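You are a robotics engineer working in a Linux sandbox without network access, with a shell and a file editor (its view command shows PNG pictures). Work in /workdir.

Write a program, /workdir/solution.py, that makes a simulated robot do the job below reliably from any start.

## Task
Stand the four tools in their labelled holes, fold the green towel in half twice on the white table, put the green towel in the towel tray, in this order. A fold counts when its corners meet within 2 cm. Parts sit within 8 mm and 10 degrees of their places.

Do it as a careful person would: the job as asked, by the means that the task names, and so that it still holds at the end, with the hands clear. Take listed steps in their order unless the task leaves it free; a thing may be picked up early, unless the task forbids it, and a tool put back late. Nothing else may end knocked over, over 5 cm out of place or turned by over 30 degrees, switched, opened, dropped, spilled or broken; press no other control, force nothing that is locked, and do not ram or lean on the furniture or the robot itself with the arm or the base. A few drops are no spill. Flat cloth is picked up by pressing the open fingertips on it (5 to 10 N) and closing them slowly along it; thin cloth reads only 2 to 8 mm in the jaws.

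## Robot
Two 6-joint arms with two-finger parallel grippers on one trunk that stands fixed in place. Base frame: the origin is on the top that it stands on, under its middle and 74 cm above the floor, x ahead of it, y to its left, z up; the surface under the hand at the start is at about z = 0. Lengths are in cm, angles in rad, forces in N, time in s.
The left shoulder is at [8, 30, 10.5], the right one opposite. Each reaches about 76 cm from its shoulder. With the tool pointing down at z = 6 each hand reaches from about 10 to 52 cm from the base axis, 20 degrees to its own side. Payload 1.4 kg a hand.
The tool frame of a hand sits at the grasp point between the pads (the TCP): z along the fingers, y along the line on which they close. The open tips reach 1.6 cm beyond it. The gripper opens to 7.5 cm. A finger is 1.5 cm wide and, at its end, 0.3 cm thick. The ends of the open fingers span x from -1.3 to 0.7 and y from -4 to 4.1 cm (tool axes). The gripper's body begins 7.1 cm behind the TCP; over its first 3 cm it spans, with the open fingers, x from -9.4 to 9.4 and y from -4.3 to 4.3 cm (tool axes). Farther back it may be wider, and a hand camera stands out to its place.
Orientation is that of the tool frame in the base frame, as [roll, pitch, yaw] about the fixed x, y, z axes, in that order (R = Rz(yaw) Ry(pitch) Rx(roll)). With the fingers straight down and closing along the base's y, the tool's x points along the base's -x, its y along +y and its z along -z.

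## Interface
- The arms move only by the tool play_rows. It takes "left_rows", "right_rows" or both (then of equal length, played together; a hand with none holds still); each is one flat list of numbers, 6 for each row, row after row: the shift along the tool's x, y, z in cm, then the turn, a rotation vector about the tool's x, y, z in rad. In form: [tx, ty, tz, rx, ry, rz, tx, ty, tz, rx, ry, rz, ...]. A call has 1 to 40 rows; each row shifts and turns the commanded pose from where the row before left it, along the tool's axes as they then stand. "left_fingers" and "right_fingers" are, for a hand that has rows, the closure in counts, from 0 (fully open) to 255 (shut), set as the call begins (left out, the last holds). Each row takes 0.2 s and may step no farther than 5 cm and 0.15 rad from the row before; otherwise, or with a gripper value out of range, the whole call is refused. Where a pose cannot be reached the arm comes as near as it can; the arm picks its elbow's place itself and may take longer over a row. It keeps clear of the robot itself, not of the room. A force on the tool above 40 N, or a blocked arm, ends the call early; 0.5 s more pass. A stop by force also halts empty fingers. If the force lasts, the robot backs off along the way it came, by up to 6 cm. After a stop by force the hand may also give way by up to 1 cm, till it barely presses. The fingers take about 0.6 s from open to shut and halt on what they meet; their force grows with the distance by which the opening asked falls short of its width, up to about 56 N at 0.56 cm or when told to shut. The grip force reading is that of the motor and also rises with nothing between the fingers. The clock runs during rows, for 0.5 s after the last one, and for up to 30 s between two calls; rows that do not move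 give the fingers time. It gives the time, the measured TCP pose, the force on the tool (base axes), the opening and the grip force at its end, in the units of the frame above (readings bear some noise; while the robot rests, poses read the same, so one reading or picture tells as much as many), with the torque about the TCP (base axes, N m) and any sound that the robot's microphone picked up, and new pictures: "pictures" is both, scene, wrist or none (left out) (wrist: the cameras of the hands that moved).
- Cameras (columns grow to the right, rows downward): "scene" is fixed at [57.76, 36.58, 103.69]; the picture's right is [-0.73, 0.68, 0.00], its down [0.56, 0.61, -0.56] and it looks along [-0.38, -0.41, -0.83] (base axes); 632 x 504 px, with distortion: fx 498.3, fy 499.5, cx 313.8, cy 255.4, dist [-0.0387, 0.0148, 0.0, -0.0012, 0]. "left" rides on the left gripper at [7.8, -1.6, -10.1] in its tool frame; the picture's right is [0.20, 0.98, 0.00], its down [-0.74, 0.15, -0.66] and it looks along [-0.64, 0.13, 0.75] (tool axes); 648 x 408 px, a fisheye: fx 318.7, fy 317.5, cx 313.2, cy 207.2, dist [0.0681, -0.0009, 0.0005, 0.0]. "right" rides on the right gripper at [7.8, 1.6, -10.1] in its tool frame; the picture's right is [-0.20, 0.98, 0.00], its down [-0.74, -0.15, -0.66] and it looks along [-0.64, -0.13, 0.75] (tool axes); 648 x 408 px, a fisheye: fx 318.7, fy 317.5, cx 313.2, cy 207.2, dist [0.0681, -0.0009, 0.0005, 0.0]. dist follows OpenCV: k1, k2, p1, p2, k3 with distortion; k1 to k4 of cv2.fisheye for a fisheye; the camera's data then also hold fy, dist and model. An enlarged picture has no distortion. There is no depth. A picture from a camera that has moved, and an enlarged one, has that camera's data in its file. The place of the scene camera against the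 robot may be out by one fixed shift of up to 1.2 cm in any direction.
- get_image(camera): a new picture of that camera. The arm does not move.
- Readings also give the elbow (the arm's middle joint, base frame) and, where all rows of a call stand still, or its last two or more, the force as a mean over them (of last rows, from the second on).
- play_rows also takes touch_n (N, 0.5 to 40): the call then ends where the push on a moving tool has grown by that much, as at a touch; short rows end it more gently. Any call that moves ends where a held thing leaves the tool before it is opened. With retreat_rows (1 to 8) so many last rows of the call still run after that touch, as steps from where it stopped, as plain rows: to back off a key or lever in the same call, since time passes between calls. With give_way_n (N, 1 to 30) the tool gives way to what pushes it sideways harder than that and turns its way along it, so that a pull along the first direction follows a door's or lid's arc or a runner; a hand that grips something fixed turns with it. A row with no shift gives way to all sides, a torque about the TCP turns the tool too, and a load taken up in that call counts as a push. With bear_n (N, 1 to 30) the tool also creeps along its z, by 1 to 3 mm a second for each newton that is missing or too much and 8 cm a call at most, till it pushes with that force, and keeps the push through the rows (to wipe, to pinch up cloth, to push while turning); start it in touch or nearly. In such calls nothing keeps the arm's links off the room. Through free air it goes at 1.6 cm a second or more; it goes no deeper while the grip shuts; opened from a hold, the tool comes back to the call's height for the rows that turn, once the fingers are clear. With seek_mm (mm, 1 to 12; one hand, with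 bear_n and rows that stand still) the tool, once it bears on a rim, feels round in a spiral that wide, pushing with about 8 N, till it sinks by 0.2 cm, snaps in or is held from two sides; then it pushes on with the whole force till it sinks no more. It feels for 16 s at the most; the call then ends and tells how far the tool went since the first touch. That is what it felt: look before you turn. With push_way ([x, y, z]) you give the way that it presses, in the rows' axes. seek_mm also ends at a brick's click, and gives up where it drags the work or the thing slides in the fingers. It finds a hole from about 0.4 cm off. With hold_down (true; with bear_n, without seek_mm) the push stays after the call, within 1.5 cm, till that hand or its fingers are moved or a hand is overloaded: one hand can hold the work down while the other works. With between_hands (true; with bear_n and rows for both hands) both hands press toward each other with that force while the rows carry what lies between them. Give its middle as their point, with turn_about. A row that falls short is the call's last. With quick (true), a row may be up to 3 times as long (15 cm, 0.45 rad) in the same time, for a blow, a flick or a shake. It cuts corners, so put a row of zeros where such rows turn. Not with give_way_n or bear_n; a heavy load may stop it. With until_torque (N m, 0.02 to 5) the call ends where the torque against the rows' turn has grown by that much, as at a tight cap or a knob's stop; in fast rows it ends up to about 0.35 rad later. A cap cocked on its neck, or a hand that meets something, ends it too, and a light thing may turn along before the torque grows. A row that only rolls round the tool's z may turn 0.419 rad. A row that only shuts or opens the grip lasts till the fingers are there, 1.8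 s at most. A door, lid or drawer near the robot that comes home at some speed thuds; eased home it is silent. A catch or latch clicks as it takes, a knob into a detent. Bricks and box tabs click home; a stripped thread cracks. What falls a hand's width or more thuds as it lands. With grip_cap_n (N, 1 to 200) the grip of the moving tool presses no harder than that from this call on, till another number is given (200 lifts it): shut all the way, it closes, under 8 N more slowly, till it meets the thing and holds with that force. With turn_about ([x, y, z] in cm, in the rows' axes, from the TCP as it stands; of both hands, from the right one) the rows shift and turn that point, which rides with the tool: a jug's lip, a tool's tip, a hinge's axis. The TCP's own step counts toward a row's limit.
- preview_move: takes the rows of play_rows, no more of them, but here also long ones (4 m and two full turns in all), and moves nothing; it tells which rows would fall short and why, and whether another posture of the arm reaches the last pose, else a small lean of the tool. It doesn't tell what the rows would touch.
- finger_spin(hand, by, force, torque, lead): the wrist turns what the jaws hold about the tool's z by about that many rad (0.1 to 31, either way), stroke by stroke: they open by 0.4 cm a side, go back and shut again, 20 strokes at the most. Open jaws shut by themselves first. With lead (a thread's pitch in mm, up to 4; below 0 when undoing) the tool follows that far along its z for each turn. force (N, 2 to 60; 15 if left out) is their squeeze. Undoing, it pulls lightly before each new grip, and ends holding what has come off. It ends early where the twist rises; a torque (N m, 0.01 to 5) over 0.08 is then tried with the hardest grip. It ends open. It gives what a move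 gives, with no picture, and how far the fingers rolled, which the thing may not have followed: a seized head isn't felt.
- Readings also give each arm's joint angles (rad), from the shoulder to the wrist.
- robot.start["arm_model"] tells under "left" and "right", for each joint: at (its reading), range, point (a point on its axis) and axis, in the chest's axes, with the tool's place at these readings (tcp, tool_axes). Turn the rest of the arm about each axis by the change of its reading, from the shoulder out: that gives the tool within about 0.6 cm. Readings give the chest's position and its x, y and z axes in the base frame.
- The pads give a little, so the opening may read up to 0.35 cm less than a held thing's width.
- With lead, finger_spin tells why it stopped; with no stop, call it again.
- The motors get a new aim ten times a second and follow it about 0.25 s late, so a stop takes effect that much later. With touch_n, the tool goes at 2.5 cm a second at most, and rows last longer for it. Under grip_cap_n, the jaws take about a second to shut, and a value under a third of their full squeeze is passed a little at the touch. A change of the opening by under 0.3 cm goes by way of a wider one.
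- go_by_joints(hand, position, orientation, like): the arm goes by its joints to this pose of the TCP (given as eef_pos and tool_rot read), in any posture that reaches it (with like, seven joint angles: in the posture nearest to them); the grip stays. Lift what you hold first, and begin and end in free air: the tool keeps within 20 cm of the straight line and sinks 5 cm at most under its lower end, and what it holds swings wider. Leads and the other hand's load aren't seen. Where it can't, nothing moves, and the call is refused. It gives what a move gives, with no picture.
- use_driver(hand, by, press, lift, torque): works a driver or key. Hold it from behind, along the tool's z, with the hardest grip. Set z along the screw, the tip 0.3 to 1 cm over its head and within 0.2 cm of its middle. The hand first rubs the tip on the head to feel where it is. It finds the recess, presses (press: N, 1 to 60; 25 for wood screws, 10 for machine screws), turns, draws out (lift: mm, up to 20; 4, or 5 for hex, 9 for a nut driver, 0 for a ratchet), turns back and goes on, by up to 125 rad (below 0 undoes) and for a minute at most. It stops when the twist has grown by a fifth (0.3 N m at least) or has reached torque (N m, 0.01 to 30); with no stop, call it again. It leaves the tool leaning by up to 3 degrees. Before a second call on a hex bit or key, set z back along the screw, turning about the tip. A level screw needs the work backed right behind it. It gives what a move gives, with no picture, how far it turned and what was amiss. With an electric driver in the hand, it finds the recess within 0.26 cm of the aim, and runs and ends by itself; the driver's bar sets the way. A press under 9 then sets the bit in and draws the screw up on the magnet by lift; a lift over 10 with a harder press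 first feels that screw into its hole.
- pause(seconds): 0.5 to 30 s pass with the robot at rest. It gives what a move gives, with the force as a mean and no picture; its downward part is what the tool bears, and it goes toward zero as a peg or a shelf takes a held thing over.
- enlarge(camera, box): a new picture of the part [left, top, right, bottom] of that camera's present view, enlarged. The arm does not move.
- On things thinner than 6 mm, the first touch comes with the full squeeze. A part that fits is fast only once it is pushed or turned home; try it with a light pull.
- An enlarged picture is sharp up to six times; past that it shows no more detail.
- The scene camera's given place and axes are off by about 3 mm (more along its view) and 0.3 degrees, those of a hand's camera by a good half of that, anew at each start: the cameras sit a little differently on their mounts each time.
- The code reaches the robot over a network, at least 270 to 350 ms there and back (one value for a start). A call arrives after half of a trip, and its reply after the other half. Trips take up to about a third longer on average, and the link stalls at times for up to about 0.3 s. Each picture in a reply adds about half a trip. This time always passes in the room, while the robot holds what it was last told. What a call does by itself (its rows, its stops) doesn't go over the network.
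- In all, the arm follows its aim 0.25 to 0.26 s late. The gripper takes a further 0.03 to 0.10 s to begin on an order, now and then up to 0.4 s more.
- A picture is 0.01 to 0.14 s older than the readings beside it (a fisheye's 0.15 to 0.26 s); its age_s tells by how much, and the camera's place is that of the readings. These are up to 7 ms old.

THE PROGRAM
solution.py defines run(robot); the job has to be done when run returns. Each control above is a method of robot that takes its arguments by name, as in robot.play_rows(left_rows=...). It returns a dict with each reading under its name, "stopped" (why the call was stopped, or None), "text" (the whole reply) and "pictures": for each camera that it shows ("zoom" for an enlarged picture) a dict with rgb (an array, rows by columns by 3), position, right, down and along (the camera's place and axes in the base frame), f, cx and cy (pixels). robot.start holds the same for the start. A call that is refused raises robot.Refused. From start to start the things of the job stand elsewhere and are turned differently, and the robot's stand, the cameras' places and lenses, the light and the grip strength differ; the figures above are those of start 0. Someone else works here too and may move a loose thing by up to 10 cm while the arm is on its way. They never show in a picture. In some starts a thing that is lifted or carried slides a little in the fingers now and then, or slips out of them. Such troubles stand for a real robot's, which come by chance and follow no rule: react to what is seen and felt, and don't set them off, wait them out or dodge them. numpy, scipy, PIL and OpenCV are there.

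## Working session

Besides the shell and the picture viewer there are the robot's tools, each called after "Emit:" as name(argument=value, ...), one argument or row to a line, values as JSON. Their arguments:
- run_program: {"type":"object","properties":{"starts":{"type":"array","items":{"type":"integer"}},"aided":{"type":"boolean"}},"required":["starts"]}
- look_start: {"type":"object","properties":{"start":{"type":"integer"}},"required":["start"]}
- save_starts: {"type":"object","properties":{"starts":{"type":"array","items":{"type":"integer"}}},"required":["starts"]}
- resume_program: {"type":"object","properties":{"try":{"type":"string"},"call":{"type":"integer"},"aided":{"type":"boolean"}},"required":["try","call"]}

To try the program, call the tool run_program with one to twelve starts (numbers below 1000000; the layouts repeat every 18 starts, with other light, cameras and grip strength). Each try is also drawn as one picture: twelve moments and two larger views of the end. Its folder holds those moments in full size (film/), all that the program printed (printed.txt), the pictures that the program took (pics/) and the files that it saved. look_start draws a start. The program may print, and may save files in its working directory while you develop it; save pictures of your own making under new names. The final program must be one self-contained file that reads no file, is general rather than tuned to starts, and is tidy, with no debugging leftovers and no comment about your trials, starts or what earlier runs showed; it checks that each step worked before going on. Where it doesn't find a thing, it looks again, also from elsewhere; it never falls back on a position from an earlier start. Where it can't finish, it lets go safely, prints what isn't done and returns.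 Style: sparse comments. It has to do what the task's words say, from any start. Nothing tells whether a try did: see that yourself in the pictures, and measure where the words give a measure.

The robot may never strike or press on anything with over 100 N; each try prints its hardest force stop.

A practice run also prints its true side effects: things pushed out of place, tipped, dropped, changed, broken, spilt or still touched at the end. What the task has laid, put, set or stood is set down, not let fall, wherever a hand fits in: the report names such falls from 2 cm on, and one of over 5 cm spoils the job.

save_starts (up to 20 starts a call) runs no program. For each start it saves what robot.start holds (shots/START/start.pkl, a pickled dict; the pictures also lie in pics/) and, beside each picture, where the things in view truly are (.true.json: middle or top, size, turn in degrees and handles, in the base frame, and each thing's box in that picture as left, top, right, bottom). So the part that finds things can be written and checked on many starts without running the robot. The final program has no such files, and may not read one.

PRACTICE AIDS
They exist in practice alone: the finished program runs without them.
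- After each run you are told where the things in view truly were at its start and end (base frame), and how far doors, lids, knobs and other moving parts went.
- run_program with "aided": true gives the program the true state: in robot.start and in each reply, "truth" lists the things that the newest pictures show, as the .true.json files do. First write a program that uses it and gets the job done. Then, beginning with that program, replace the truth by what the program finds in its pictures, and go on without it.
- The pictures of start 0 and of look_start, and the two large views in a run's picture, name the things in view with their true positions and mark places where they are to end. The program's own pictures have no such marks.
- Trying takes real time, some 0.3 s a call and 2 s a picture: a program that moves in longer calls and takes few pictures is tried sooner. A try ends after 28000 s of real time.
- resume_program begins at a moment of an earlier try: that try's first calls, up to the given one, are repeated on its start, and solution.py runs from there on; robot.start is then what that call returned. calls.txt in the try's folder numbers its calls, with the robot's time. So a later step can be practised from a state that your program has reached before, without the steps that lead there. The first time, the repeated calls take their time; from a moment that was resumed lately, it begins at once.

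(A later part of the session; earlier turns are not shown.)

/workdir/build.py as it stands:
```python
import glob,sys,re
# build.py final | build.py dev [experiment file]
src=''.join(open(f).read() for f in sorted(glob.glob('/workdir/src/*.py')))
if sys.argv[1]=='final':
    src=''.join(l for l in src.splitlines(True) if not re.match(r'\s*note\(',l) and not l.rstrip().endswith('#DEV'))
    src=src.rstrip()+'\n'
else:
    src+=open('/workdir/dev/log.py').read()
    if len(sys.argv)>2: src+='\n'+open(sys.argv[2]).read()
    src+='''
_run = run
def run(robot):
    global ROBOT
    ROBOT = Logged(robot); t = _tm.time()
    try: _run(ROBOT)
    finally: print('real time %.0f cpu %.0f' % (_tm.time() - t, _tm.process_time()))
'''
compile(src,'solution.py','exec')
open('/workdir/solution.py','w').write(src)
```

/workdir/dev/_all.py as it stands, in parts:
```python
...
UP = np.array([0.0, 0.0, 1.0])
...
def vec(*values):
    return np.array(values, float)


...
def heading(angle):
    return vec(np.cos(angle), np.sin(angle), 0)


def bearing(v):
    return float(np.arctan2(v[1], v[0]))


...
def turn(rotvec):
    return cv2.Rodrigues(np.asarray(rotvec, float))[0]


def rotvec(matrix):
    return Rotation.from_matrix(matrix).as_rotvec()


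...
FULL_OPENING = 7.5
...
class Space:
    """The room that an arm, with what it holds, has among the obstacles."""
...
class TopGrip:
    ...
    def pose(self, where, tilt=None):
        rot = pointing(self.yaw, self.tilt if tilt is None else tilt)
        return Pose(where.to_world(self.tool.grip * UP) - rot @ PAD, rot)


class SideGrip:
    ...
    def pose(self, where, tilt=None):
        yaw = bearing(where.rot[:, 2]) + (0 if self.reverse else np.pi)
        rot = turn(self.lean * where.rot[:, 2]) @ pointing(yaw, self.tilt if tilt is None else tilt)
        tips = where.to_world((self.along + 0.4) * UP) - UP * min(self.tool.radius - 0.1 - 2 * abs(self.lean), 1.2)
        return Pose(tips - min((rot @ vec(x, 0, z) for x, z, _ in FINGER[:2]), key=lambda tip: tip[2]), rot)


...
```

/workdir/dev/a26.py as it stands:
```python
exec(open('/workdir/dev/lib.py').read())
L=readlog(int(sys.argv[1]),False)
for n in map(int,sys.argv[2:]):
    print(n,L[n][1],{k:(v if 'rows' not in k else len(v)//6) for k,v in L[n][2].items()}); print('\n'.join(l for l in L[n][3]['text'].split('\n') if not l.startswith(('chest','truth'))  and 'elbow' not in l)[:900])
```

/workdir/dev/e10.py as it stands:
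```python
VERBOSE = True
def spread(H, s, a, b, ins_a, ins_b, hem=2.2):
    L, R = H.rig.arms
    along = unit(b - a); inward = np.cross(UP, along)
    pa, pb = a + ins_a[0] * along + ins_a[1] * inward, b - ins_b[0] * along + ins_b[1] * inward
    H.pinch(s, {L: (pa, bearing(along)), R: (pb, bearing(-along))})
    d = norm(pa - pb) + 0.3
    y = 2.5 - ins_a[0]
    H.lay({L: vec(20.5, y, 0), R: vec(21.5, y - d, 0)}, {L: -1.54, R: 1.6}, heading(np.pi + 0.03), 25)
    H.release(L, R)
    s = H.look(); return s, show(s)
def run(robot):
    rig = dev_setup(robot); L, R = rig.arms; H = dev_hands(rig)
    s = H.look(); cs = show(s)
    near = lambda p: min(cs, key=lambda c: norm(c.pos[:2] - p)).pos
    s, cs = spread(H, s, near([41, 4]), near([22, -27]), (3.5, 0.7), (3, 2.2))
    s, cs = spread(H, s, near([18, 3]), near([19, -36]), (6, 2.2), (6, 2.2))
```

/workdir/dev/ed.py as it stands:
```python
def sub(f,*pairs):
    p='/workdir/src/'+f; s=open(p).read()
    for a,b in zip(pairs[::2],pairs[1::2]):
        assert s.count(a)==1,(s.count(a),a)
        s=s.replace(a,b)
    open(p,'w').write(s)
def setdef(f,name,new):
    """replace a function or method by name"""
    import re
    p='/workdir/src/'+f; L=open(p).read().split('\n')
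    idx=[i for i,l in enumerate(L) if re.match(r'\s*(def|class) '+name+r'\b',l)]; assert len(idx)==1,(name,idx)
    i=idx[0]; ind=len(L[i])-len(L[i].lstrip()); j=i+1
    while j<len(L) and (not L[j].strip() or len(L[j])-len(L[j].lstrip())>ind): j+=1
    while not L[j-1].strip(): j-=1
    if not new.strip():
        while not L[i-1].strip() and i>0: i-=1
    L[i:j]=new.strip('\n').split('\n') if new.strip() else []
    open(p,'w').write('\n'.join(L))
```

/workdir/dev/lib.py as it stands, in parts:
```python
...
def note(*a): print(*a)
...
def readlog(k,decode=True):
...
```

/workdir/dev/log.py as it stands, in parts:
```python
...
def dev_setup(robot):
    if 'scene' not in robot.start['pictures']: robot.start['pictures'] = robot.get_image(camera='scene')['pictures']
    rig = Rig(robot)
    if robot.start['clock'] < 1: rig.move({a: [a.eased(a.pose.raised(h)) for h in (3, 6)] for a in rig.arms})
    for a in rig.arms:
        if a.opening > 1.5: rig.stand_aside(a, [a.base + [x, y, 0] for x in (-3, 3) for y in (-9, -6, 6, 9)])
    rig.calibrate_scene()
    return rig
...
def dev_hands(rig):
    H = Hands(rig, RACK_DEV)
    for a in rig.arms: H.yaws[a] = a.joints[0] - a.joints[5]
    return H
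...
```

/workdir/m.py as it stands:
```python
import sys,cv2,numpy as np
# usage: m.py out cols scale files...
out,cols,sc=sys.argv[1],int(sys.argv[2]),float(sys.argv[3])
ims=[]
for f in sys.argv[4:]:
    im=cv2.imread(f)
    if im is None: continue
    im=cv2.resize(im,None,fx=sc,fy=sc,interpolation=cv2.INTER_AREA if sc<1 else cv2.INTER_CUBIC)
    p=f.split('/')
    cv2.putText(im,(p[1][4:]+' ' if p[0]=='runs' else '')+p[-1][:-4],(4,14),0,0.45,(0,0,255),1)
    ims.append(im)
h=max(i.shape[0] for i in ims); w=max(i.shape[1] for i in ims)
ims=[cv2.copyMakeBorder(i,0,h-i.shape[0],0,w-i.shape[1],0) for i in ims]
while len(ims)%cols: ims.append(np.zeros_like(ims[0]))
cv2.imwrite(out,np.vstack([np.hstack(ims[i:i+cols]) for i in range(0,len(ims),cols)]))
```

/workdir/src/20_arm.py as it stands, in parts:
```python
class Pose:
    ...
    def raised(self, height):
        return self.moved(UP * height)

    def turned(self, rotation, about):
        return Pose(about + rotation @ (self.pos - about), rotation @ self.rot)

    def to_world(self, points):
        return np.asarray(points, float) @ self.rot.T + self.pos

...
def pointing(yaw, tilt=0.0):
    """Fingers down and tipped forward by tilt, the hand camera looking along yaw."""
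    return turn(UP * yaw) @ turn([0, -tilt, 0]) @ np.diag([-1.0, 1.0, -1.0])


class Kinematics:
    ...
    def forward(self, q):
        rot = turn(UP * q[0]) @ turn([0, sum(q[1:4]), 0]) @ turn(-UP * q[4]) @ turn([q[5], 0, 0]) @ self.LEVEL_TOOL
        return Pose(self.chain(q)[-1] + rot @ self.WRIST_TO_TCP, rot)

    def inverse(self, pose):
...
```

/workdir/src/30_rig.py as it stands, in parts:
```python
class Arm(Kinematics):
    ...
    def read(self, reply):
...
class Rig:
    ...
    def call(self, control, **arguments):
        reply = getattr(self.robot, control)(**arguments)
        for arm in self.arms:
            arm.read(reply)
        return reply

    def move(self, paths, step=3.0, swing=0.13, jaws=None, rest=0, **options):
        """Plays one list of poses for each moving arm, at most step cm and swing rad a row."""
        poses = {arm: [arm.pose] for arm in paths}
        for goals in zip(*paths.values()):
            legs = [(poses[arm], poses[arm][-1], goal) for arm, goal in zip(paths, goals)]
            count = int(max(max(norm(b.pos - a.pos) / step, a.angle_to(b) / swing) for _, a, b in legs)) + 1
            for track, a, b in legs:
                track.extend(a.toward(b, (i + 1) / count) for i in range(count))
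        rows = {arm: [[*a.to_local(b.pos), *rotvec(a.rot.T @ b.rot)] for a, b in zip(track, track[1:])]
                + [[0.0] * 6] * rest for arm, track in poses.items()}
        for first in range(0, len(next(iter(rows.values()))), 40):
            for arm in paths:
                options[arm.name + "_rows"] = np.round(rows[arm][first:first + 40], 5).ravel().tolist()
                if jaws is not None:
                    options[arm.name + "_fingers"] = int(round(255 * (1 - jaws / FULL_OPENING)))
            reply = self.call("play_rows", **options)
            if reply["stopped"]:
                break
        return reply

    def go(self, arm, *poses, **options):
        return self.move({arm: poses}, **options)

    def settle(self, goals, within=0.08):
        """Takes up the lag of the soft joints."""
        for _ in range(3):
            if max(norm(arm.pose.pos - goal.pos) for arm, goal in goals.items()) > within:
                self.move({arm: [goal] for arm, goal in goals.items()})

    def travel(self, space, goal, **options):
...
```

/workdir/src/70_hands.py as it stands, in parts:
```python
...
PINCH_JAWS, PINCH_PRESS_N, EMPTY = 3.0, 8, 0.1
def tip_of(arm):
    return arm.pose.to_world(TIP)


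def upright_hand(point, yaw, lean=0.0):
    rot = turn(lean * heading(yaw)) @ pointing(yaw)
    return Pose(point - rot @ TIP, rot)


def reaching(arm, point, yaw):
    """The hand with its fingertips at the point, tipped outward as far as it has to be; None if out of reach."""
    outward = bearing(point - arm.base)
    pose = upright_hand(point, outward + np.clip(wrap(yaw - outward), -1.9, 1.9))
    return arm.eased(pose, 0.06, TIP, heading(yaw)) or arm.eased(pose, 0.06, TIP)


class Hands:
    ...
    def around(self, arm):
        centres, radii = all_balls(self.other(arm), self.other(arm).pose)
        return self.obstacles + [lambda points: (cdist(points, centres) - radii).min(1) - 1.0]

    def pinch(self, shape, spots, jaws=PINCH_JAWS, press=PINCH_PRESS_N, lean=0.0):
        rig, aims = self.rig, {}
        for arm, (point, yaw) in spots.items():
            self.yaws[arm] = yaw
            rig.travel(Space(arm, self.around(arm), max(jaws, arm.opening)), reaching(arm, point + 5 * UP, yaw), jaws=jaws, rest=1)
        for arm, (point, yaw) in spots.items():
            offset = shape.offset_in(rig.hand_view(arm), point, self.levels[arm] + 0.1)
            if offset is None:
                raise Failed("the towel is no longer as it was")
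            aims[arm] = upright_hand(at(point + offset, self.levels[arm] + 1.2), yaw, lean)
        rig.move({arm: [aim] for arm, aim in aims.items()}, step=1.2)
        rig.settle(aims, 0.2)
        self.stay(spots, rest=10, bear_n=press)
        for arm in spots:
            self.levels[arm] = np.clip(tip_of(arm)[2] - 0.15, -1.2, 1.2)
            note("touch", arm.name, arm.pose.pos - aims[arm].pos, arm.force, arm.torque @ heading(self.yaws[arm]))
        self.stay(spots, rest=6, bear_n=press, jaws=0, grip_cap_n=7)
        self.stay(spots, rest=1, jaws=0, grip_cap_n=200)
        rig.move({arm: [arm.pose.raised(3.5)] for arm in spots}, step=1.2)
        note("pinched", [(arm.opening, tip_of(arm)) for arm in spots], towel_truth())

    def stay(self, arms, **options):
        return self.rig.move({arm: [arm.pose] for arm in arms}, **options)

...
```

Emit:
resume_program(
  try="021_start4",
  call=206,
  aided=true,
)

```text
start 4: the program crashed; ended at 512 s after 24 calls; force stops 0; side effects: none; picture: runs/022_start4/film.png
truly, at the start (base frame, cm): plate cleaner bottle middle [26.1, -28.1, 5.8], turned 116.0 degrees; bed glue tube middle [33.8, -38.1, 4.6], turned 105.0 degrees; nozzle needle tube middle [26.3, -47.2, 3.7], turned 93.0 degrees; nozzle brush middle [32.8, -53.0, 1.0], turned -110.0 degrees; green towel middle [26.6, -9.2, 1.6], its own corners [[21.3, -13.7, 0.1], [30.3, -19.5, 1.0], [28.5, 3.7, 0.1], [23.9, 1.1, 0.1]], 24% lying open; white table top [15.5, -14.0, 0.0], turned -90.0 degrees; tray top [30.0, 16.4, 0.4], turned 87.0 degrees; red motor plug middle [35.3, 43.8, 0.6], turned -180.0 degrees; towel tray middle [30.0, 16.4, 1.3], turned 87.0 degrees; blue motor plug middle [40.0, 48.8, 0.6], turned -180.0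 degrees; green motor plug middle [25.9, 44.8, 0.6], turned -180.0 degrees; yellow motor plug middle [30.6, 49.8, 0.6], turned -180.0 degrees
truly, at the end (base frame, cm): plate cleaner bottle middle [15.6, -53.2, 6.2], turned 45.0 degrees; bed glue tube middle [15.5, -48.3, 5.0], turned 55.0 degrees; nozzle needle tube middle [15.6, -43.8, 4.1], turned 63.0 degrees; nozzle brush middle [15.4, -39.3, 6.9], turned -17.0 degrees; green towel middle [38.0, -24.6, 1.0], its own corners [[23.6, -34.3, 1.2], [42.7, -30.7, 0.3], [30.3, -22.0, 0.1], [37.4, -17.4, 0.4]], 35% lying open; white table top [15.5, -14.0, 0.0], turned -90.0 degrees; tray top [30.0, 16.4, 0.4], turned 87.0 degrees; towel tray middle [30.0, 16.4, 1.3], turned 87.0 degrees
 [ 0.3  -0.11 -0.85] [ 1.02 -1.78  4.43] 0.022
[13 482s] touch right [ 0.05  0.03 -1.17] [0.56 0.06 6.04] 0.184
   ! 16 stopped in row 3 (left hand): the held thing left the tool; the commanded pose is now the measured one ['stopped in row 3 (left hand): the held thing left the tool; the commanded pose is now the measured one']
[16 489s] pinched [(0.0, array([40.64,  0.7 ,  1.49])), (0.17, array([ 26.11, -25.62,   1.95]))] ([[24.0, -27.6, 0.5], [44.4, -42.1, 0.1], [22.7, -15.8, 0.1], [43.1, 3.6, 1.5]], 0.54, 3.2)
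[17 494s] hanging [(0.0, array([49.55, -0.11, 27.01])), (0.17, array([ 50.23, -30.44,  26.28]))] ([[51.1, -33.1, 24.6], [43.3, -30.5, 1.5], [30.4, -22.0, 0.1], [37.7, -17.5, 0.9]], 0.29, 26.9)
[19 500s] laid [(0.0, array([20.73, -1.27,  0.81])), (0.17, array([ 22.62, -31.1 ,   0.4 ]))] ([[23.6, -33.4, 1.7], [42.7, -30.7, 0.3], [30.2, -22.0, 0.1], [37.4, -17.4, 0.4]], 0.35, 4.0)
[21 503s] route 0 0 0 0.679
[23 508s] 390 [([23.0, -33.5], 100), ([46.4, -37.2], 80), ([41.9, -8.8], 77), ([21.0, -29.0], 132)] ([[23.6, -34.3, 1.2], [42.7, -30.7, 0.3], [30.3, -22.0, 0.1], [37.4, -17.4, 0.4]], 0.35, 4.0)
[23 508s] route 0 0 0 2.401
[24 512s] route 7 0 4 -1.713
real time 136 cpu 2
Traceback (most recent call last):
  File "solution.py", line 1432, in run
    try: _run(ROBOT)
         ~~~~^^^^^^^
  File "solution.py", line 1426, in run
    s, cs = spread(H, s, near([18, 3]), near([19, -36]), (6, 2.2), (6, 2.2))
            ~~~~~~^^^^^^^^^^^^^^^^^^^^^^^^^^^^^^^^^^^^^^^^^^^^^^^^^^^^^^^^^^
  File "solution.py", line 1415, in spread
    H.pinch(s, {L: (pa, bearing(along)), R: (pb, bearing(-along))})
    ~~~~~~~^^^^^^^^^^^^^^^^^^^^^^^^^^^^^^^^^^^^^^^^^^^^^^^^^^^^^^^^
  File "solution.py", line 1307, in pinch
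    rig.travel(Space(arm, self.around(arm), max(jaws, arm.opening)), reaching(arm, point + 5 * UP, yaw), jaws=jaws, rest=1)
    ~~~~~~~~~~^^^^^^^^^^^^^^^^^^^^^^^^^^^^^^^^^^^^^^^^^^^^^^^^^^^^^^^^^^^^^^^^^^^^^^^^^^^^^^^^^^^^^^^^^^^^^^^^^^^^^^^^^^^^^
  File "solution.py", line 573, in travel
    reply = self.go(space.arm, *space.route(goal), **options)
                                ~~~~~~~~~~~^^^^^^
  File "solution.py", line 506, in route
    raise Failed(f"no clear way for the {arm.name} hand")
<run_path>.Failed: no clear way for the right hand
```

```bash
cd /workdir; cat dev/a27.py; python3 - <<'E'
exec(open('dev/lib.py').read())
L=readlog((22,4),False)
for n in range(10,17):
    r=L[n][3]
    if 'left_eef_pos' in r: print(n, r['clock'], [(r[s+'_eef_pos'], r[s+'_gripper_width'], r[s+'_finger_force'], r[s+'_ft_force']) for s in ('left','right')])
print(L[14][3]['text'][:900])
E
ls runs/022_start4/pics/*.png;  python3 m.py v/m.png 2 1 runs/022_start4/pics/*left.png runs/022_start4/pics/*right.png
```

```text
exec(open('/workdir/dev/lib.py').read())
L=readlog(int(sys.argv[1]),False); side=sys.argv[2]
arm=Arm(side,L[0][3])
def tl(p): return np.round(np.degrees(np.arcsin(p.rot[2,:2])),1)
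for n in range(int(sys.argv[3]),int(sys.argv[4])):
    k=L[n][2]; r=L[n][3]; p=arm.pose
    if side+'_rows' not in k: continue
    for row in np.reshape(k.get(side+'_rows',[]),(-1,6)): p=Pose(p.to_world(row[:3]),p.rot@turn(row[3:]))
    arm.read(r)
    print(n,[b for a,b in k.items() if a in('bear_n','grip_cap_n',side+'_fingers')],'cmd',p.to_world(TIP),tl(p),'tip',tip_of(arm),tl(arm.pose),'F',arm.force,'o',arm.opening,'q',arm.joints[1:4])
for n in sys.argv[5:]: print([l for l in L[int(n)][3]['text'].split('\n') if not l.startswith(('left_','right_','chest','truth'))])
10 476.6 [([40.06, 0.44, 2.58], 2.97, 0.0, [3.0, -4.0, 1.5]), ([26.33, -25.48, 2.77], 2.97, 0.0, [2.6, 0.8, 0.8])]
11 477.7 [([40.09, 0.48, 2.56], 2.97, 0.0, [0.6, -0.3, -1.0]), ([26.19, -25.54, 2.74], 2.97, 0.0, [-1.2, 0.1, -0.1])]
12 478.8 [([40.25, 0.43, 2.84], 2.97, 0.1, [3.0, -3.7, 0.4]), ([26.17, -25.62, 2.76], 2.97, 0.0, [1.5, 0.0, 0.4])]
13 481.9 [([40.48, 0.45, 1.95], 2.96, 0.1, [-0.9, 0.0, 5.2]), ([26.27, -25.49, 1.63], 2.97, 0.0, [0.5, 1.1, 8.8])]
14 485.9 [([41.04, 0.03, 1.82], 0.89, 4.5, [-0.9, -1.6, 9.2]), ([26.11, -25.49, 1.62], 0.17, 20.1, [-0.2, 0.1, 9.3])]
15 487.2 [([41.04, 0.13, 1.84], 0.0, 2.3, [0.2, -0.3, 8.2]), ([26.11, -25.49, 1.62], 0.17, 20.5, [-0.9, 0.0, 9.3])]
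16 488.9 [([40.5, 0.55, 3.09], 0.0, 2.1, [1.0, -2.6, 0.8]), ([26.22, -25.45, 3.55], 0.17, 19.3, [-0.5, -0.6, 1.4])]
clock: 485.9
left_eef_pos: [41.04, 0.03, 1.82]
left_tool_rot: [3.079, 0.002, 1.019]
left_ft_force: [-0.9, -1.6, 9.2]
left_mean force: [-0.25, -1.15, 8.93]
left_torque: [-0.03, -0.04, -0.01]
left_gripper_width: 0.89
left_finger_force: 4.5
left_joint angles: [0.805, 0.78, 0.0, 1.169, 1.133, 1.585, -1.318]
left_elbow: [19.99, 14.99, 29.49]
right_eef_pos: [26.11, -25.49, 1.62]
right_tool_rot: [3.14, -0.003, -2.126]
right_ft_force: [-0.2, 0.1, 9.3]
right_mean force: [-0.42, 0.34, 9.48]
right_torque: [0.06, -0.01, -0.01]
right_gripper_width: 0.17
right_finger_force: 20.1
right_joint angles: [0.353, -0.023, 0.0, 2.297, 0.873, 1.573, -0.663]
right_elbow: [7.17, -29.62, 36.95]
left joints allow a turn about the tool's z of: [0.698, -3.491]
right joints allow a turn about the tool's z of: [2.967, -1.396]
chest position: [-0.0, -0.01, 10.5]
chest axes: [[1.0, 0.0, 0.0002], [0.0, 1.0, -0.0001], [-0.
runs/022_start4/pics/251_zoom.png
runs/022_start4/pics/252_scene.png
runs/022_start4/pics/255_scene.png
runs/022_start4/pics/256_zoom.png
runs/022_start4/pics/259_left.png
runs/022_start4/pics/260_right.png
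runs/022_start4/pics/270_zoom.png
runs/022_start4/pics/275_zoom.png
```

View /workdir/v/m.png

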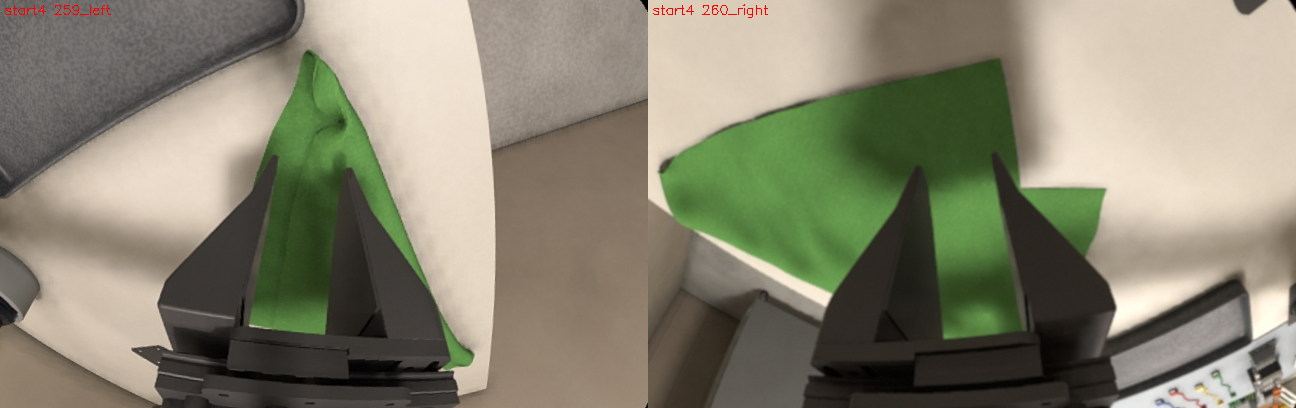

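```bash
cd /workdir; python3 - <<'E'
exec(open('dev/ed.py').read())
sub('30_rig.py','''                    options[arm.name + "_fingers"] = int(round(255 * (1 - jaws / FULL_OPENING)))''','''                    opening = jaws[arm] if isinstance(jaws, dict) else jaws
                    options[arm.name + "_fingers"] = int(round(255 * (1 - opening / FULL_OPENING)))''')
sub('70_hands.py','''def pinch(self, shape, spots, jaws=PINCH_JAWS, press''','''def pinch(self, shape, spots, press''',
'''        for arm, (point, yaw) in spots.items():
            self.yaws''','''        for arm, (point, yaw, jaws) in spots.items():
            self.yaws''','''        for arm, (point, yaw) in spots.items():
            offset''','''        for arm, (point, yaw, jaws) in spots.items():
            offset''','''        self.stay(spots, rest=1, jaws=0, grip''','''        note("shut", [arm.opening for arm in spots])
        self.stay(spots, rest=1, jaws=0, grip''')
s=open('dev/e10.py').read()
s=s.replace("hem=2.2","jaws=3").replace("(pa, bearing(along))","(pa, bearing(along), jaws)").replace("(pb, bearing(-along))})","(pb, bearing(-along), 3)})\n    assert min(L.opening, R.opening) > EMPTY").replace("(3.5, 0.7), (3, 2.2))","(3.2, 0.7), (3, 2.2), 5.5)")
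open('dev/e10.py','w').write(s)
E
python3 build.py dev dev/e10.py
```

```text
(no output)
```

Emit:
resume_program(
  try="021_start4",
  call=206,
  aided=true,
)

```text
start 4: the program crashed; ended at 491 s after 15 calls; force stops 0; side effects: tw towel is still touched; picture: runs/023_start4/film.png
truly, at the start (base frame, cm): plate cleaner bottle middle [26.1, -28.1, 5.8], turned 116.0 degrees; bed glue tube middle [33.8, -38.1, 4.6], turned 105.0 degrees; nozzle needle tube middle [26.3, -47.2, 3.7], turned 93.0 degrees; nozzle brush middle [32.8, -53.0, 1.0], turned -110.0 degrees; green towel middle [26.6, -9.2, 1.6], its own corners [[21.3, -13.7, 0.1], [30.3, -19.5, 1.0], [28.5, 3.7, 0.1], [23.9, 1.1, 0.1]], 24% lying open; white table top [15.5, -14.0, 0.0], turned -90.0 degrees; tray top [30.0, 16.4, 0.4], turned 87.0 degrees; red motor plug middle [35.3, 43.8, 0.6], turned -180.0 degrees; towel tray middle [30.0, 16.4, 1.3], turned 87.0 degrees; blue motor plug middle [40.0, 48.8, 0.6], turned -180.0 degrees; green motor plug middle [25.9, 44.8, 0.6], turned -180.0 degrees; yellow motor plug middle [30.6, 49.8, 0.6], turned -180.0 degrees
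truly, at the end (base frame, cm): plate cleaner bottle middle [15.6, -53.2, 6.2], turned 45.0 degrees; bed glue tube middle [15.5, -48.3, 5.0], turned 55.0 degrees; nozzle needle tube middle [15.6, -43.8, 4.1], turned 63.0 degrees; nozzle brush middle [15.4, -39.3, 6.9], turned -17.0 degrees; green towel middle [37.6, -19.4, 0.5], its own corners [[22.5, -27.2, 0.1], [46.4, -41.4, 0.1], [22.8, -15.2, 0.1], [41.9, 2.3, 0.4]], 54% lying open; white table top [15.5, -14.0, 0.0], turned -90.0 degrees; tray top [30.0, 16.4, 0.4], turned 87.0 degrees; towel tray middle [30.0, 16.4, 1.3], turned 87.0 degrees; red motor plug middle [35.3, 43.8, 0.6], turned -180.0 degrees
[1 0s] route 0 0 0 2.182
[2 463s] route 0 0 0 2.048
[4 464s] scene shift [ 0.3  -0.03  0.34] [True, True]
[5 464s] 623 [([45.4, -42.1], 89), ([41.6, 3.7], 54), ([23.1, -15.7], 102), ([22.6, -27.1], 96)] ([[22.2, -27.3, 0.1], [45.6, -42.3, 0.1], [22.6, -15.9, 0.1], [42.4, 3.7, 1.9]], 0.56, 2.5)
[5 464s] route 0 0 0 3.314
[6 470s] route 0 0 0 1.761
[8 474s] match [0.  0.5] 0.921
[9 474s] match [0.  0.2] 0.969
[12 480s] touch left [ 0.29 -0.22 -0.99] [ 0.71 -1.72  4.49] 0.152
[12 480s] touch right [ 0.03  0.12 -1.16] [ 0.07 -0.2   6.02] 0.189
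[13 488s] shut [1.23, 0.02]
   ! 15 stopped in row 3 (right hand): the held thing left the tool; the commanded pose is now the measured one ['stopped in row 3 (right hand): the held thing left the tool; the commanded pose is now the measured one']
[15 491s] pinched [(0.33, array([41.45,  0.48,  0.43])), (0.02, array([ 25.64, -25.34,   0.98]))] ([[22.5, -27.2, 0.1], [46.4, -41.4, 0.1], [22.8, -15.2, 0.1], [41.9, 2.3, 0.4]], 0.54, 2.5)
real time 66 cpu 1
Traceback (most recent call last):
  File "solution.py", line 1435, in run
    try: _run(ROBOT)
         ~~~~^^^^^^^
  File "solution.py", line 1428, in run
    s, cs = spread(H, s, near([41, 4]), near([22, -27]), (3.2, 0.7), (3, 2.2), 5.5)
            ~~~~~~^^^^^^^^^^^^^^^^^^^^^^^^^^^^^^^^^^^^^^^^^^^^^^^^^^^^^^^^^^^^^^^^^
  File "solution.py", line 1418, in spread
    assert min(L.opening, R.opening) > EMPTY
           ^^^^^^^^^^^^^^^^^^^^^^^^^^^^^^^^^
AssertionError
```

```bash
cd /workdir; cat > dev/e11.py <<'E'
def run(robot):
    rig = dev_setup(robot); L, R = rig.arms; H = dev_hands(rig)
    spots = {R: (vec(27.5, -26.5, 0), 1.02), L: (vec(35, -7, 0), -0.9)}
    for arm, (p, yaw) in spots.items():
        H.yaws[arm] = yaw
        rig.travel(Space(arm, H.around(arm), 3), reaching(arm, p + 5 * UP, yaw), jaws=3, rest=1)
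    aims = {arm: upright_hand(p + 1.2 * UP, yaw, -0.07) for arm, (p, yaw) in spots.items()}
    rig.move({arm: [aim] for arm, aim in aims.items()}, step=1.2); rig.settle(aims, 0.2)
    def rep(name):
        print(name, '%.1f' % ROBOT.clock, end=' ')
        for arm, (p, yaw) in spots.items():
            e = np.degrees(rotvec(arm.pose.rot @ pointing(yaw).T))
            print('| lean %+.2f pitch %+.1f' % (e @ heading(yaw), e @ heading(yaw + np.pi / 2)), tip_of(arm) - p, 'Fz %.1f Fl %+.1f tq %+.2f' % (arm.force[2], arm.force @ heading(yaw + np.pi / 2), arm.torque @ heading(yaw)), end=' ')
        print()
    H.stay(spots, rest=10, bear_n=8); rep('b')
    for d in [1] * 10 + [-1] * 7:
        rig.move({arm: [arm.pose.turned(turn(d * 0.0175 * heading(yaw)), tip_of(arm))] for arm, (p, yaw) in spots.items()}, rest=1, bear_n=8); rep(d)
E
python3 build.py dev dev/e11.py
```

```text
(no output)
```

Emit:
resume_program(
  try="021_start4",
  call=206,
  aided=true,
)

```text
start 4: the program ran to its end; ended at 504 s after 28 calls; force stops 0; side effects: tw towel is still touched; picture: runs/024_start4/film.png
truly, at the start (base frame, cm): plate cleaner bottle middle [26.1, -28.1, 5.8], turned 116.0 degrees; bed glue tube middle [33.8, -38.1, 4.6], turned 105.0 degrees; nozzle needle tube middle [26.3, -47.2, 3.7], turned 93.0 degrees; nozzle brush middle [32.8, -53.0, 1.0], turned -110.0 degrees; green towel middle [26.6, -9.2, 1.6], its own corners [[21.3, -13.7, 0.1], [30.3, -19.5, 1.0], [28.5, 3.7, 0.1], [23.9, 1.1, 0.1]], 24% lying open; white table top [15.5, -14.0, 0.0], turned -90.0 degrees; tray top [30.0, 16.4, 0.4], turned 87.0 degrees; red motor plug middle [35.3, 43.8, 0.6], turned -180.0 degrees; towel tray middle [30.0, 16.4, 1.3],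 turned 87.0 degrees; blue motor plug middle [40.0, 48.8, 0.6], turned -180.0 degrees; green motor plug middle [25.9, 44.8, 0.6], turned -180.0 degrees; yellow motor plug middle [30.6, 49.8, 0.6], turned -180.0 degrees
truly, at the end (base frame, cm): plate cleaner bottle middle [15.6, -53.2, 6.2], turned 45.0 degrees; bed glue tube middle [15.5, -48.3, 5.0], turned 55.0 degrees; nozzle needle tube middle [15.6, -43.8, 4.1], turned 63.0 degrees; nozzle brush middle [15.4, -39.3, 6.9], turned -17.0 degrees; green towel middle [37.6, -19.8, 0.5], its own corners [[22.2, -27.3, 0.1], [45.6, -42.3, 0.1], [22.9, -15.4, 0.1], [42.8, 3.6, 1.9]], 56% lying open; white table top [15.5, -14.0, 0.0], turned -90.0 degrees; tray top [30.0, 16.4, 0.4], turned 87.0 degrees; towel tray middle [30.0, 16.4, 1.3], turned 87.0 degrees
ch -2.4 [-0.37  0.15  0.45] Fz 4.6 Fl -0.3 tq +0.11 
1 482.9 | lean -3.99 pitch -0.6 [0.3  0.04 0.14] Fz 9.9 Fl +2.2 tq +0.14 | lean -3.02 pitch -2.4 [-0.45  0.05  0.46] Fz 6.9 Fl +0.3 tq +0.09 
1 484.1 | lean -2.90 pitch -0.6 [0.31 0.04 0.1 ] Fz 9.6 Fl +1.5 tq +0.16 | lean -1.99 pitch -2.3 [-0.47  0.07  0.36] Fz 7.5 Fl +0.8 tq +0.13 
1 485.4 | lean -2.04 pitch -0.6 [0.31 0.03 0.07] Fz 8.7 Fl +2.1 tq +0.14 | lean -0.78 pitch -2.4 [-0.39  0.13  0.32] Fz 8.4 Fl -0.6 tq +0.12 
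1 486.6 | lean -1.01 pitch -0.6 [0.31 0.01 0.02] Fz 9.1 Fl +1.6 tq +0.13 | lean +0.08 pitch -2.4 [-0.49  0.06  0.31] Fz 7.4 Fl +0.1 tq +0.06 
1 488.0 | lean +0.09 pitch -0.7 [ 0.31  0.01 -0.02] Fz 10.2 Fl +1.4 tq +0.02 | lean +0.88 pitch -2.6 [-0.5   0.03  0.34] Fz 9.0 Fl +0.6 tq -0.10 
1 489.3 | lean +0.72 pitch -0.6 [ 0.31 -0.01 -0.03] Fz 8.7 Fl +3.4 tq -0.08 | lean +1.12 pitch -2.6 [-0.47  0.05  0.32] Fz 9.5 Fl +0.0 tq -0.10 
1 490.5 | lean +1.30 pitch -0.5 [ 0.3  -0.   -0.02] Fz 10.5 Fl +4.2 tq -0.11 | lean +1.13 pitch -2.6 [-0.48  0.07  0.32] Fz 9.8 Fl -0.1 tq -0.16 
1 491.8 | lean +2.21 pitch -0.4 [ 0.3   0.01 -0.  ] Fz 8.5 Fl +2.5 tq -0.07 | lean +1.20 pitch -2.6 [-0.42  0.11  0.32] Fz 10.1 Fl +0.4 tq -0.17 
1 493.0 | lean +3.30 pitch -0.3 [0.29 0.   0.01] Fz 10.2 Fl +3.1 tq -0.06 | lean +1.55 pitch -2.6 [-0.29  0.2   0.32] Fz 9.4 Fl -1.1 tq -0.23 
1 494.3 | lean +4.22 pitch -0.3 [ 0.29 -0.    0.02] Fz 10.4 Fl +2.4 tq -0.05 | lean +2.54 pitch -2.8 [0.03 0.37 0.34] Fz 8.7 Fl +0.0 tq -0.23 
-1 495.6 | lean +4.16 pitch -0.4 [ 0.3  -0.01  0.04] Fz 12.8 Fl +1.3 tq -0.14 | lean +2.66 pitch -2.8 [0.07 0.37 0.35] Fz 7.0 Fl +0.2 tq -0.20 
-1 497.0 | lean +3.87 pitch -0.4 [0.32 0.02 0.06] Fz 8.8 Fl +0.3 tq -0.10 | lean +2.53 pitch -2.8 [0.08 0.38 0.31] Fz 5.3 Fl +0.4 tq -0.13 
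-1 498.3 | lean +3.01 pitch -0.6 [0.33 0.06 0.06] Fz 9.6 Fl +0.5 tq -0.11 | lean +2.52 pitch -3.2 [0.08 0.35 0.33] Fz 10.9 Fl +0.9 tq -0.19 
-1 499.6 | lean +1.87 pitch -0.4 [0.33 0.06 0.03] Fz 10.5 Fl -0.8 tq -0.09 | lean +2.51 pitch -3.1 [0.06 0.33 0.33] Fz 7.4 Fl +0.9 tq -0.14 
-1 500.9 | lean +0.89 pitch -0.4 [0.33 0.05 0.02] Fz 8.4 Fl +0.2 tq -0.10 | lean +2.03 pitch -3.1 [0.06 0.3  0.3 ] Fz 9.3 Fl +1.2 tq -0.08 
-1 502.2 | lean -0.02 pitch -0.5 [ 0.31  0.07 -0.01] Fz 9.2 Fl -0.5 tq +0.10 | lean +1.29 pitch -3.1 [0.07 0.3  0.3 ] Fz 9.2 Fl +1.7 tq -0.10 
-1 503.4 | lean -1.18 pitch -0.5 [0.3  0.09 0.03] Fz 10.3 Fl +0.4 tq +0.24 | lean +0.20 pitch -3.2 [0.09 0.29 0.26] Fz 9.3 Fl +0.4 tq +0.03 
real time 104 cpu 1
```

```bash
cd /workdir; python3 dev/a27.py 23 right 1 16 | tail -6 | cut -c1-190; python3 dev/a27.py 22 right 1 17 | tail -5 | cut -c1-190; python3 dev/a27.py 23 left 1 16 | tail -5 | cut -c1-190; python3 dev/a26.py 23 13 | cut -c1-400
```

```text
10 [] cmd [ 26.09 -25.46   1.2 ] [-0.  0.] tip [ 26.11 -25.46   1.2 ] [ 0.  -0.1] F [-1.2 -0.2  0.2] o 2.97 q [-0.04  0.69  0.92]
11 [] cmd [ 26.09 -25.46   1.2 ] [-0. -0.] tip [ 26.04 -25.39   1.18] [ 0.  -0.1] F [-0.7 -0.4  0.7] o 2.97 q [-0.04  0.69  0.92]
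12 [8] cmd [ 26.04 -25.39   1.18] [ 0.  -0.1] tip [ 26.12 -25.34   0.04] [-0.1 -0.3] F [ 0.07 -0.2   6.02] o 2.97 q [-0.02  0.72  0.87]
13 [8, 7, 255] cmd [ 26.12 -25.34   0.04] [-0.1 -0.3] tip [ 25.79 -25.29   0.02] [0.3 0.3] F [-0.37  0.79  9.2 ] o 0.02 q [-0.02  0.72  0.87]
14 [200, 255] cmd [ 25.79 -25.29   0.02] [0.3 0.3] tip [ 25.79 -25.29   0.02] [0.3 0.3] F [-0.43  0.79  9.19] o 0.02 q [-0.02  0.72  0.87]
15 [] cmd [ 25.79 -25.29   3.52] [0.3 0.3] tip [ 25.64 -25.34   0.98] [0.7 0.8] F [-0.1  0.1  1.3] o 0.02 q [-0.03  0.69  0.93]
12 [] cmd [ 26.12 -25.69   1.2 ] [ 0. -0.] tip [ 26.06 -25.79   1.16] [0.2 0.1] F [1.5 0.  0.4] o 2.97 q [-0.04  0.7   0.92]
13 [8] cmd [ 26.06 -25.79   1.16] [0.2 0.1] tip [ 26.17 -25.66   0.03] [-0.1 -0.2] F [0.56 0.06 6.04] o 2.97 q [-0.02  0.72  0.87]
14 [8, 7, 255] cmd [ 26.17 -25.66   0.03] [-0.1 -0.2] tip [ 26.   -25.66   0.02] [0.2 0.1] F [-0.42  0.34  9.48] o 0.17 q [-0.02  0.73  0.87]
15 [200, 255] cmd [ 26.   -25.66   0.02] [0.2 0.1] tip [ 26.   -25.66   0.02] [0.2 0.1] F [-0.21  0.53  9.01] o 0.17 q [-0.02  0.73  0.87]
16 [] cmd [ 26.   -25.66   3.52] [0.2 0.1] tip [ 26.11 -25.62   1.95] [ 0.1 -0. ] F [-0.5 -0.6  1.4] o 0.17 q [-0.05  0.67  0.95]
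11 [] cmd [40.54  1.08  1.2 ] [-0. -0.] tip [40.46  1.04  1.02] [-0.  -0.3] F [-0.2  1.1 -0.6] o 5.47 q [ 0.8  -0.47  1.24]
12 [8] cmd [40.46  1.04  1.02] [-0.  -0.3] tip [40.85  0.84  0.21] [0.  1.2] F [ 0.71 -1.72  4.49] o 5.45 q [ 0.79 -0.42  1.18]
13 [8, 7, 255] cmd [40.85  0.84  0.21] [0.  1.2] tip [41.97  0.11  0.12] [0.2 5. ] F [-0.19 -1.21  9.17] o 1.23 q [ 0.78 -0.39  1.1 ]
14 [200, 255] cmd [41.97  0.11  0.12] [0.2 5. ] tip [41.86  0.2   0.17] [0.3 4.7] F [-0.89 -0.58  9.7 ] o 0.33 q [ 0.78 -0.39  1.11]
15 [] cmd [41.86  0.2   3.67] [0.3 4.7] tip [41.45  0.48  0.43] [0.3 2.9] F [ 2.4 -2.8  1.3] o 0.33 q [ 0.79 -0.42  1.16]
13 play_rows {'bear_n': 8, 'grip_cap_n': 7, 'left_rows': 7, 'left_fingers': 255, 'right_rows': 7, 'right_fingers': 255}
clock: 487.6
left_eef_pos: [41.74, 0.01, 1.71]
left_tool_rot: [3.054, -0.003, 1.011]
left_ft_force: [-1.1, -1.2, 10.2]
left_mean force: [-0.19, -1.21, 9.17]
left_torque: [-0.07, 0.0, 0.0]
left_gripper_width: 1.23
left_finger_force: 6.4
left_joint angles: [0.799, 0.777, 0.0, 1.182, 1.1, 1.595, -1.333]
right_eef_pos: [25.91, -25.12, 1.62]
right_tool_rot: [3.136, -0.005, -2.124]
right_ft_force: [-1.4, 1.4, 9.3]
right_mean force: [-0.37, 0.79, 9.2]
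right_torque: [0.1, 0.03, -0.01]
right_gripper_width: 0.02
right_finger_force: 1.3
right_joint angles: [0.37, -0.021, 0.0, 2.295, 0.874, 1.571, -0.648]
left joints allow a turn about the tool's z of: [0.698, -3.491]
right joints allow a turn about the tool's z of: [2.967, -1.396]
```

```bash
cd /workdir; cat > dev/a29.py <<'E'
exec(open('/workdir/dev/lib.py').read())
def jac(arm,q):
    p=arm.forward(q); J=[]
    for i in range(6):
        d=np.zeros(6); d[i]=1e-5; p2=arm.forward(q+d)
        J.append(np.r_[(p2.pos-p.pos)/100, rotvec(p2.rot@p.rot.T)]/1e-5)
    return np.array(J)
for s in (3,4,7,8,9,13):
    L=readlog((6,s),False); arm=Arm('right',L[0][3]); cmd=arm.pose; X=[];Y=[]; prev=None
    for n,name,k,r in L[1:]:
        if 'right_rows' not in k: continue
        if cmd is not None:
            for row in np.reshape(k['right_rows'],(-1,6)): cmd=Pose(cmd.to_world(row[:3]),cmd.rot@turn(row[3:]))
        arm.read(r)
        if r['stopped']: cmd=arm.pose; prev=None; continue
        if 'bear_n' in k or 'out of reach' in r['text']: cmd=None; prev=None
        if cmd is None or arm.inverse(cmd) is None: continue
        cur=(arm.inverse(cmd)-arm.inverse(arm.pose), -jac(arm,arm.joints)@np.r_[r['right_ft_force'],arm.torque])
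        if prev: X.append(cur[0]-prev[0]); Y.append(cur[1]-prev[1])
        prev=cur
    X=np.array(X);Y=np.array(Y)
    print(s,len(X),'k',(X*Y).sum(0)/(X*X).sum(0),'r',np.array([np.corrcoef(X[:,i],Y[:,i])[0,1] for i in range(6)]),'sd',Y.std(0))
E
python3 dev/a29.py
```

```text
3 77 k [ 6.84  9.53 27.8   5.71 -4.66  2.  ] r [ 0.25  0.22  0.37  0.14 -0.15  0.2 ] sd [0.18 0.28 0.55 0.35 0.15 0.06]
4 46 k [-0.68 14.27 46.32  1.72 -3.24  1.98] r [-0.02  0.42  0.58  0.04 -0.14  0.21] sd [0.16 0.24 0.48 0.29 0.12 0.06]
7 56 k [ -4.21   9.89  45.95 -14.25  -0.73  -3.37] r [-0.11  0.23  0.55 -0.28 -0.03 -0.25] sd [0.2  0.29 0.63 0.33 0.16 0.07]
8 59 k [ 8.19 17.25 46.55 -2.02 -2.76  3.83] r [ 0.28  0.33  0.54 -0.04 -0.11  0.52] sd [0.2  0.38 0.66 0.35 0.16 0.05]
9 61 k [ 2.02  8.13 32.65  3.64 -4.08  2.26] r [ 0.05  0.18  0.38  0.07 -0.25  0.22] sd [0.19 0.27 0.57 0.33 0.12 0.06]
13 56 k [ 3.15  9.36 26.54 -1.1  -8.85  2.42] r [ 0.1   0.27  0.35 -0.02 -0.29  0.23] sd [0.22 0.23 0.56 0.32 0.15 0.04]
```

```bash
cd /workdir; python3 - <<'E'
exec(open('/workdir/dev/lib.py').read())
L=readlog((6,3),False); arm=Arm('right',L[0][3]); cmd=arm.pose
for n,name,k,r in L[1:32]:
    if 'right_rows' not in k: continue
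    m=arm.pose
    for row in np.reshape(k['right_rows'],(-1,6)): cmd=Pose(cmd.to_world(row[:3]),cmd.rot@turn(row[3:])); m=Pose(m.to_world(row[:3]),m.rot@turn(row[3:]))
    arm.read(r)
    print(n,len(k['right_rows'])//6,cmd.pos-arm.pose.pos,m.pos-arm.pose.pos,arm.force,bool(r['stopped']))
    if r['stopped']: cmd=arm.pose
E
cat > dev/e12.py <<'E'
def run(robot):
    rig = dev_setup(robot); L, R = rig.arms; H = dev_hands(rig)
    arm = R
    for p, yaw in ((vec(44, -52, 0), 0.9), (vec(32, -46, 0), 0.9), (vec(16, -14, 0), 1.0)):
        rig.travel(Space(arm, H.around(arm), 3), reaching(arm, p + 5 * UP, yaw), jaws=3, rest=1)
        aim = upright_hand(p + 1.0 * UP, yaw)
        rig.go(arm, aim, step=1.2); rig.settle({arm: aim}, 0.1)
        rig.go(arm, arm.pose, rest=3)
        for i, dz in enumerate((-1.5, -1, -1, 1, 1, 1.5) if p[0] > 20 else (-1.3, -0.3, -0.3, 0.3, 0.3, 1.3)):
            t = np.array([0, 0, dz]) @ aim.rot
            for j in (0, 3):
                r = rig.call('play_rows', right_rows=[*(t if j == 0 else 0 * t), 0, 0, 0] + [0] * 24, right_fingers=255 if j == 0 else 200)
                print(dz, j, tip_of(arm) - p, arm.force, arm.torque, np.round(arm.joints - arm.inverse(aim), 3).tolist())
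        rig.go(arm, arm.pose.raised(4))
E
python3 build.py dev dev/e12.py
```

```text
1 4 [ 0.07 -0.1   0.38] [ 0.07 -0.1   0.38] [ 1.2 -0.3  0.7] False
2 22 [-0.04 -0.15 -0.03] [-0.1  -0.08 -0.02] [ 1.1 -2.   1.4] False
6 16 [ 0.15 -0.16  0.04] [0.16 0.03 0.06] [ 0.2 -0.8 -0.7] False
8 9 [ 0.38 -0.22  0.22] [ 0.19 -0.08  0.14] [-0.2  0.2 -0.9] False
10 10 [-0.02 -0.03 -0.21] [-0.44  0.19 -0.4 ] [0.  0.8 1.7] False
11 1 [ 0.04 -0.07 -0.06] [ 0.06 -0.05  0.15] [ 0.9 -1.2  0.8] False
13 14 [ 0.05  0.06 -0.33] [ 0.01  0.14 -0.36] [ 0.2 -1.1  0.8] False
15 4 [-0.04 -0.07 -0.39] [-0.06 -0.13 -0.06] [ 1.4 -0.4  0.6] False
16 1 [-0.01 -0.09 -0.34] [ 0.05 -0.03  0.06] [-1.2  0.2  0.9] False
17 7 [ 0.04 -0.11 -0.15] [ 0.05 -0.02  0.19] [ 0.14 -0.18  0.53] False
18 4 [ 0.04 -0.1   0.27] [-0.01  0.01  0.42] [-0.3 -0.7 -1.2] False
19 12 [-0.08  0.09 -0.03] [-0.09  0.18 -0.21] [ 0.5 -0.1  0.2] False
21 3 [ 0.04 -0.06 -0.22] [ 0.12 -0.15 -0.19] [ 1.1 -1.3  0.1] False
22 1 [ 0.09 -0.06 -0.15] [ 0.05 -0.    0.08] [ 0.1 -0.7  0.7] False
23 1 [ 0.13 -0.09 -0.08] [ 0.05 -0.02  0.07] [ 0.2 -1.  -0.4] False
24 1 [ 0.16 -0.15 -0.02] [ 0.03 -0.06  0.06] [ 0.7 -1.  -1.1] False
25 21 [ 0.04 -0.08 -0.76] [-0.1   0.07 -0.74] [-0.4 -1.4  1.1] True
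26 4 [-0.05 -0.07  0.03] [-0.05 -0.07  0.03] [-0.53  0.1  -0.15] False
27 4 [-0.11 -0.18  0.22] [-0.04 -0.12  0.19] [ 0.  -0.6 -1.3] False
29 6 [-0.24  0.02  0.28] [-0.04  0.13  0.1 ] [ 0.6  0.2 -0.1] False
```

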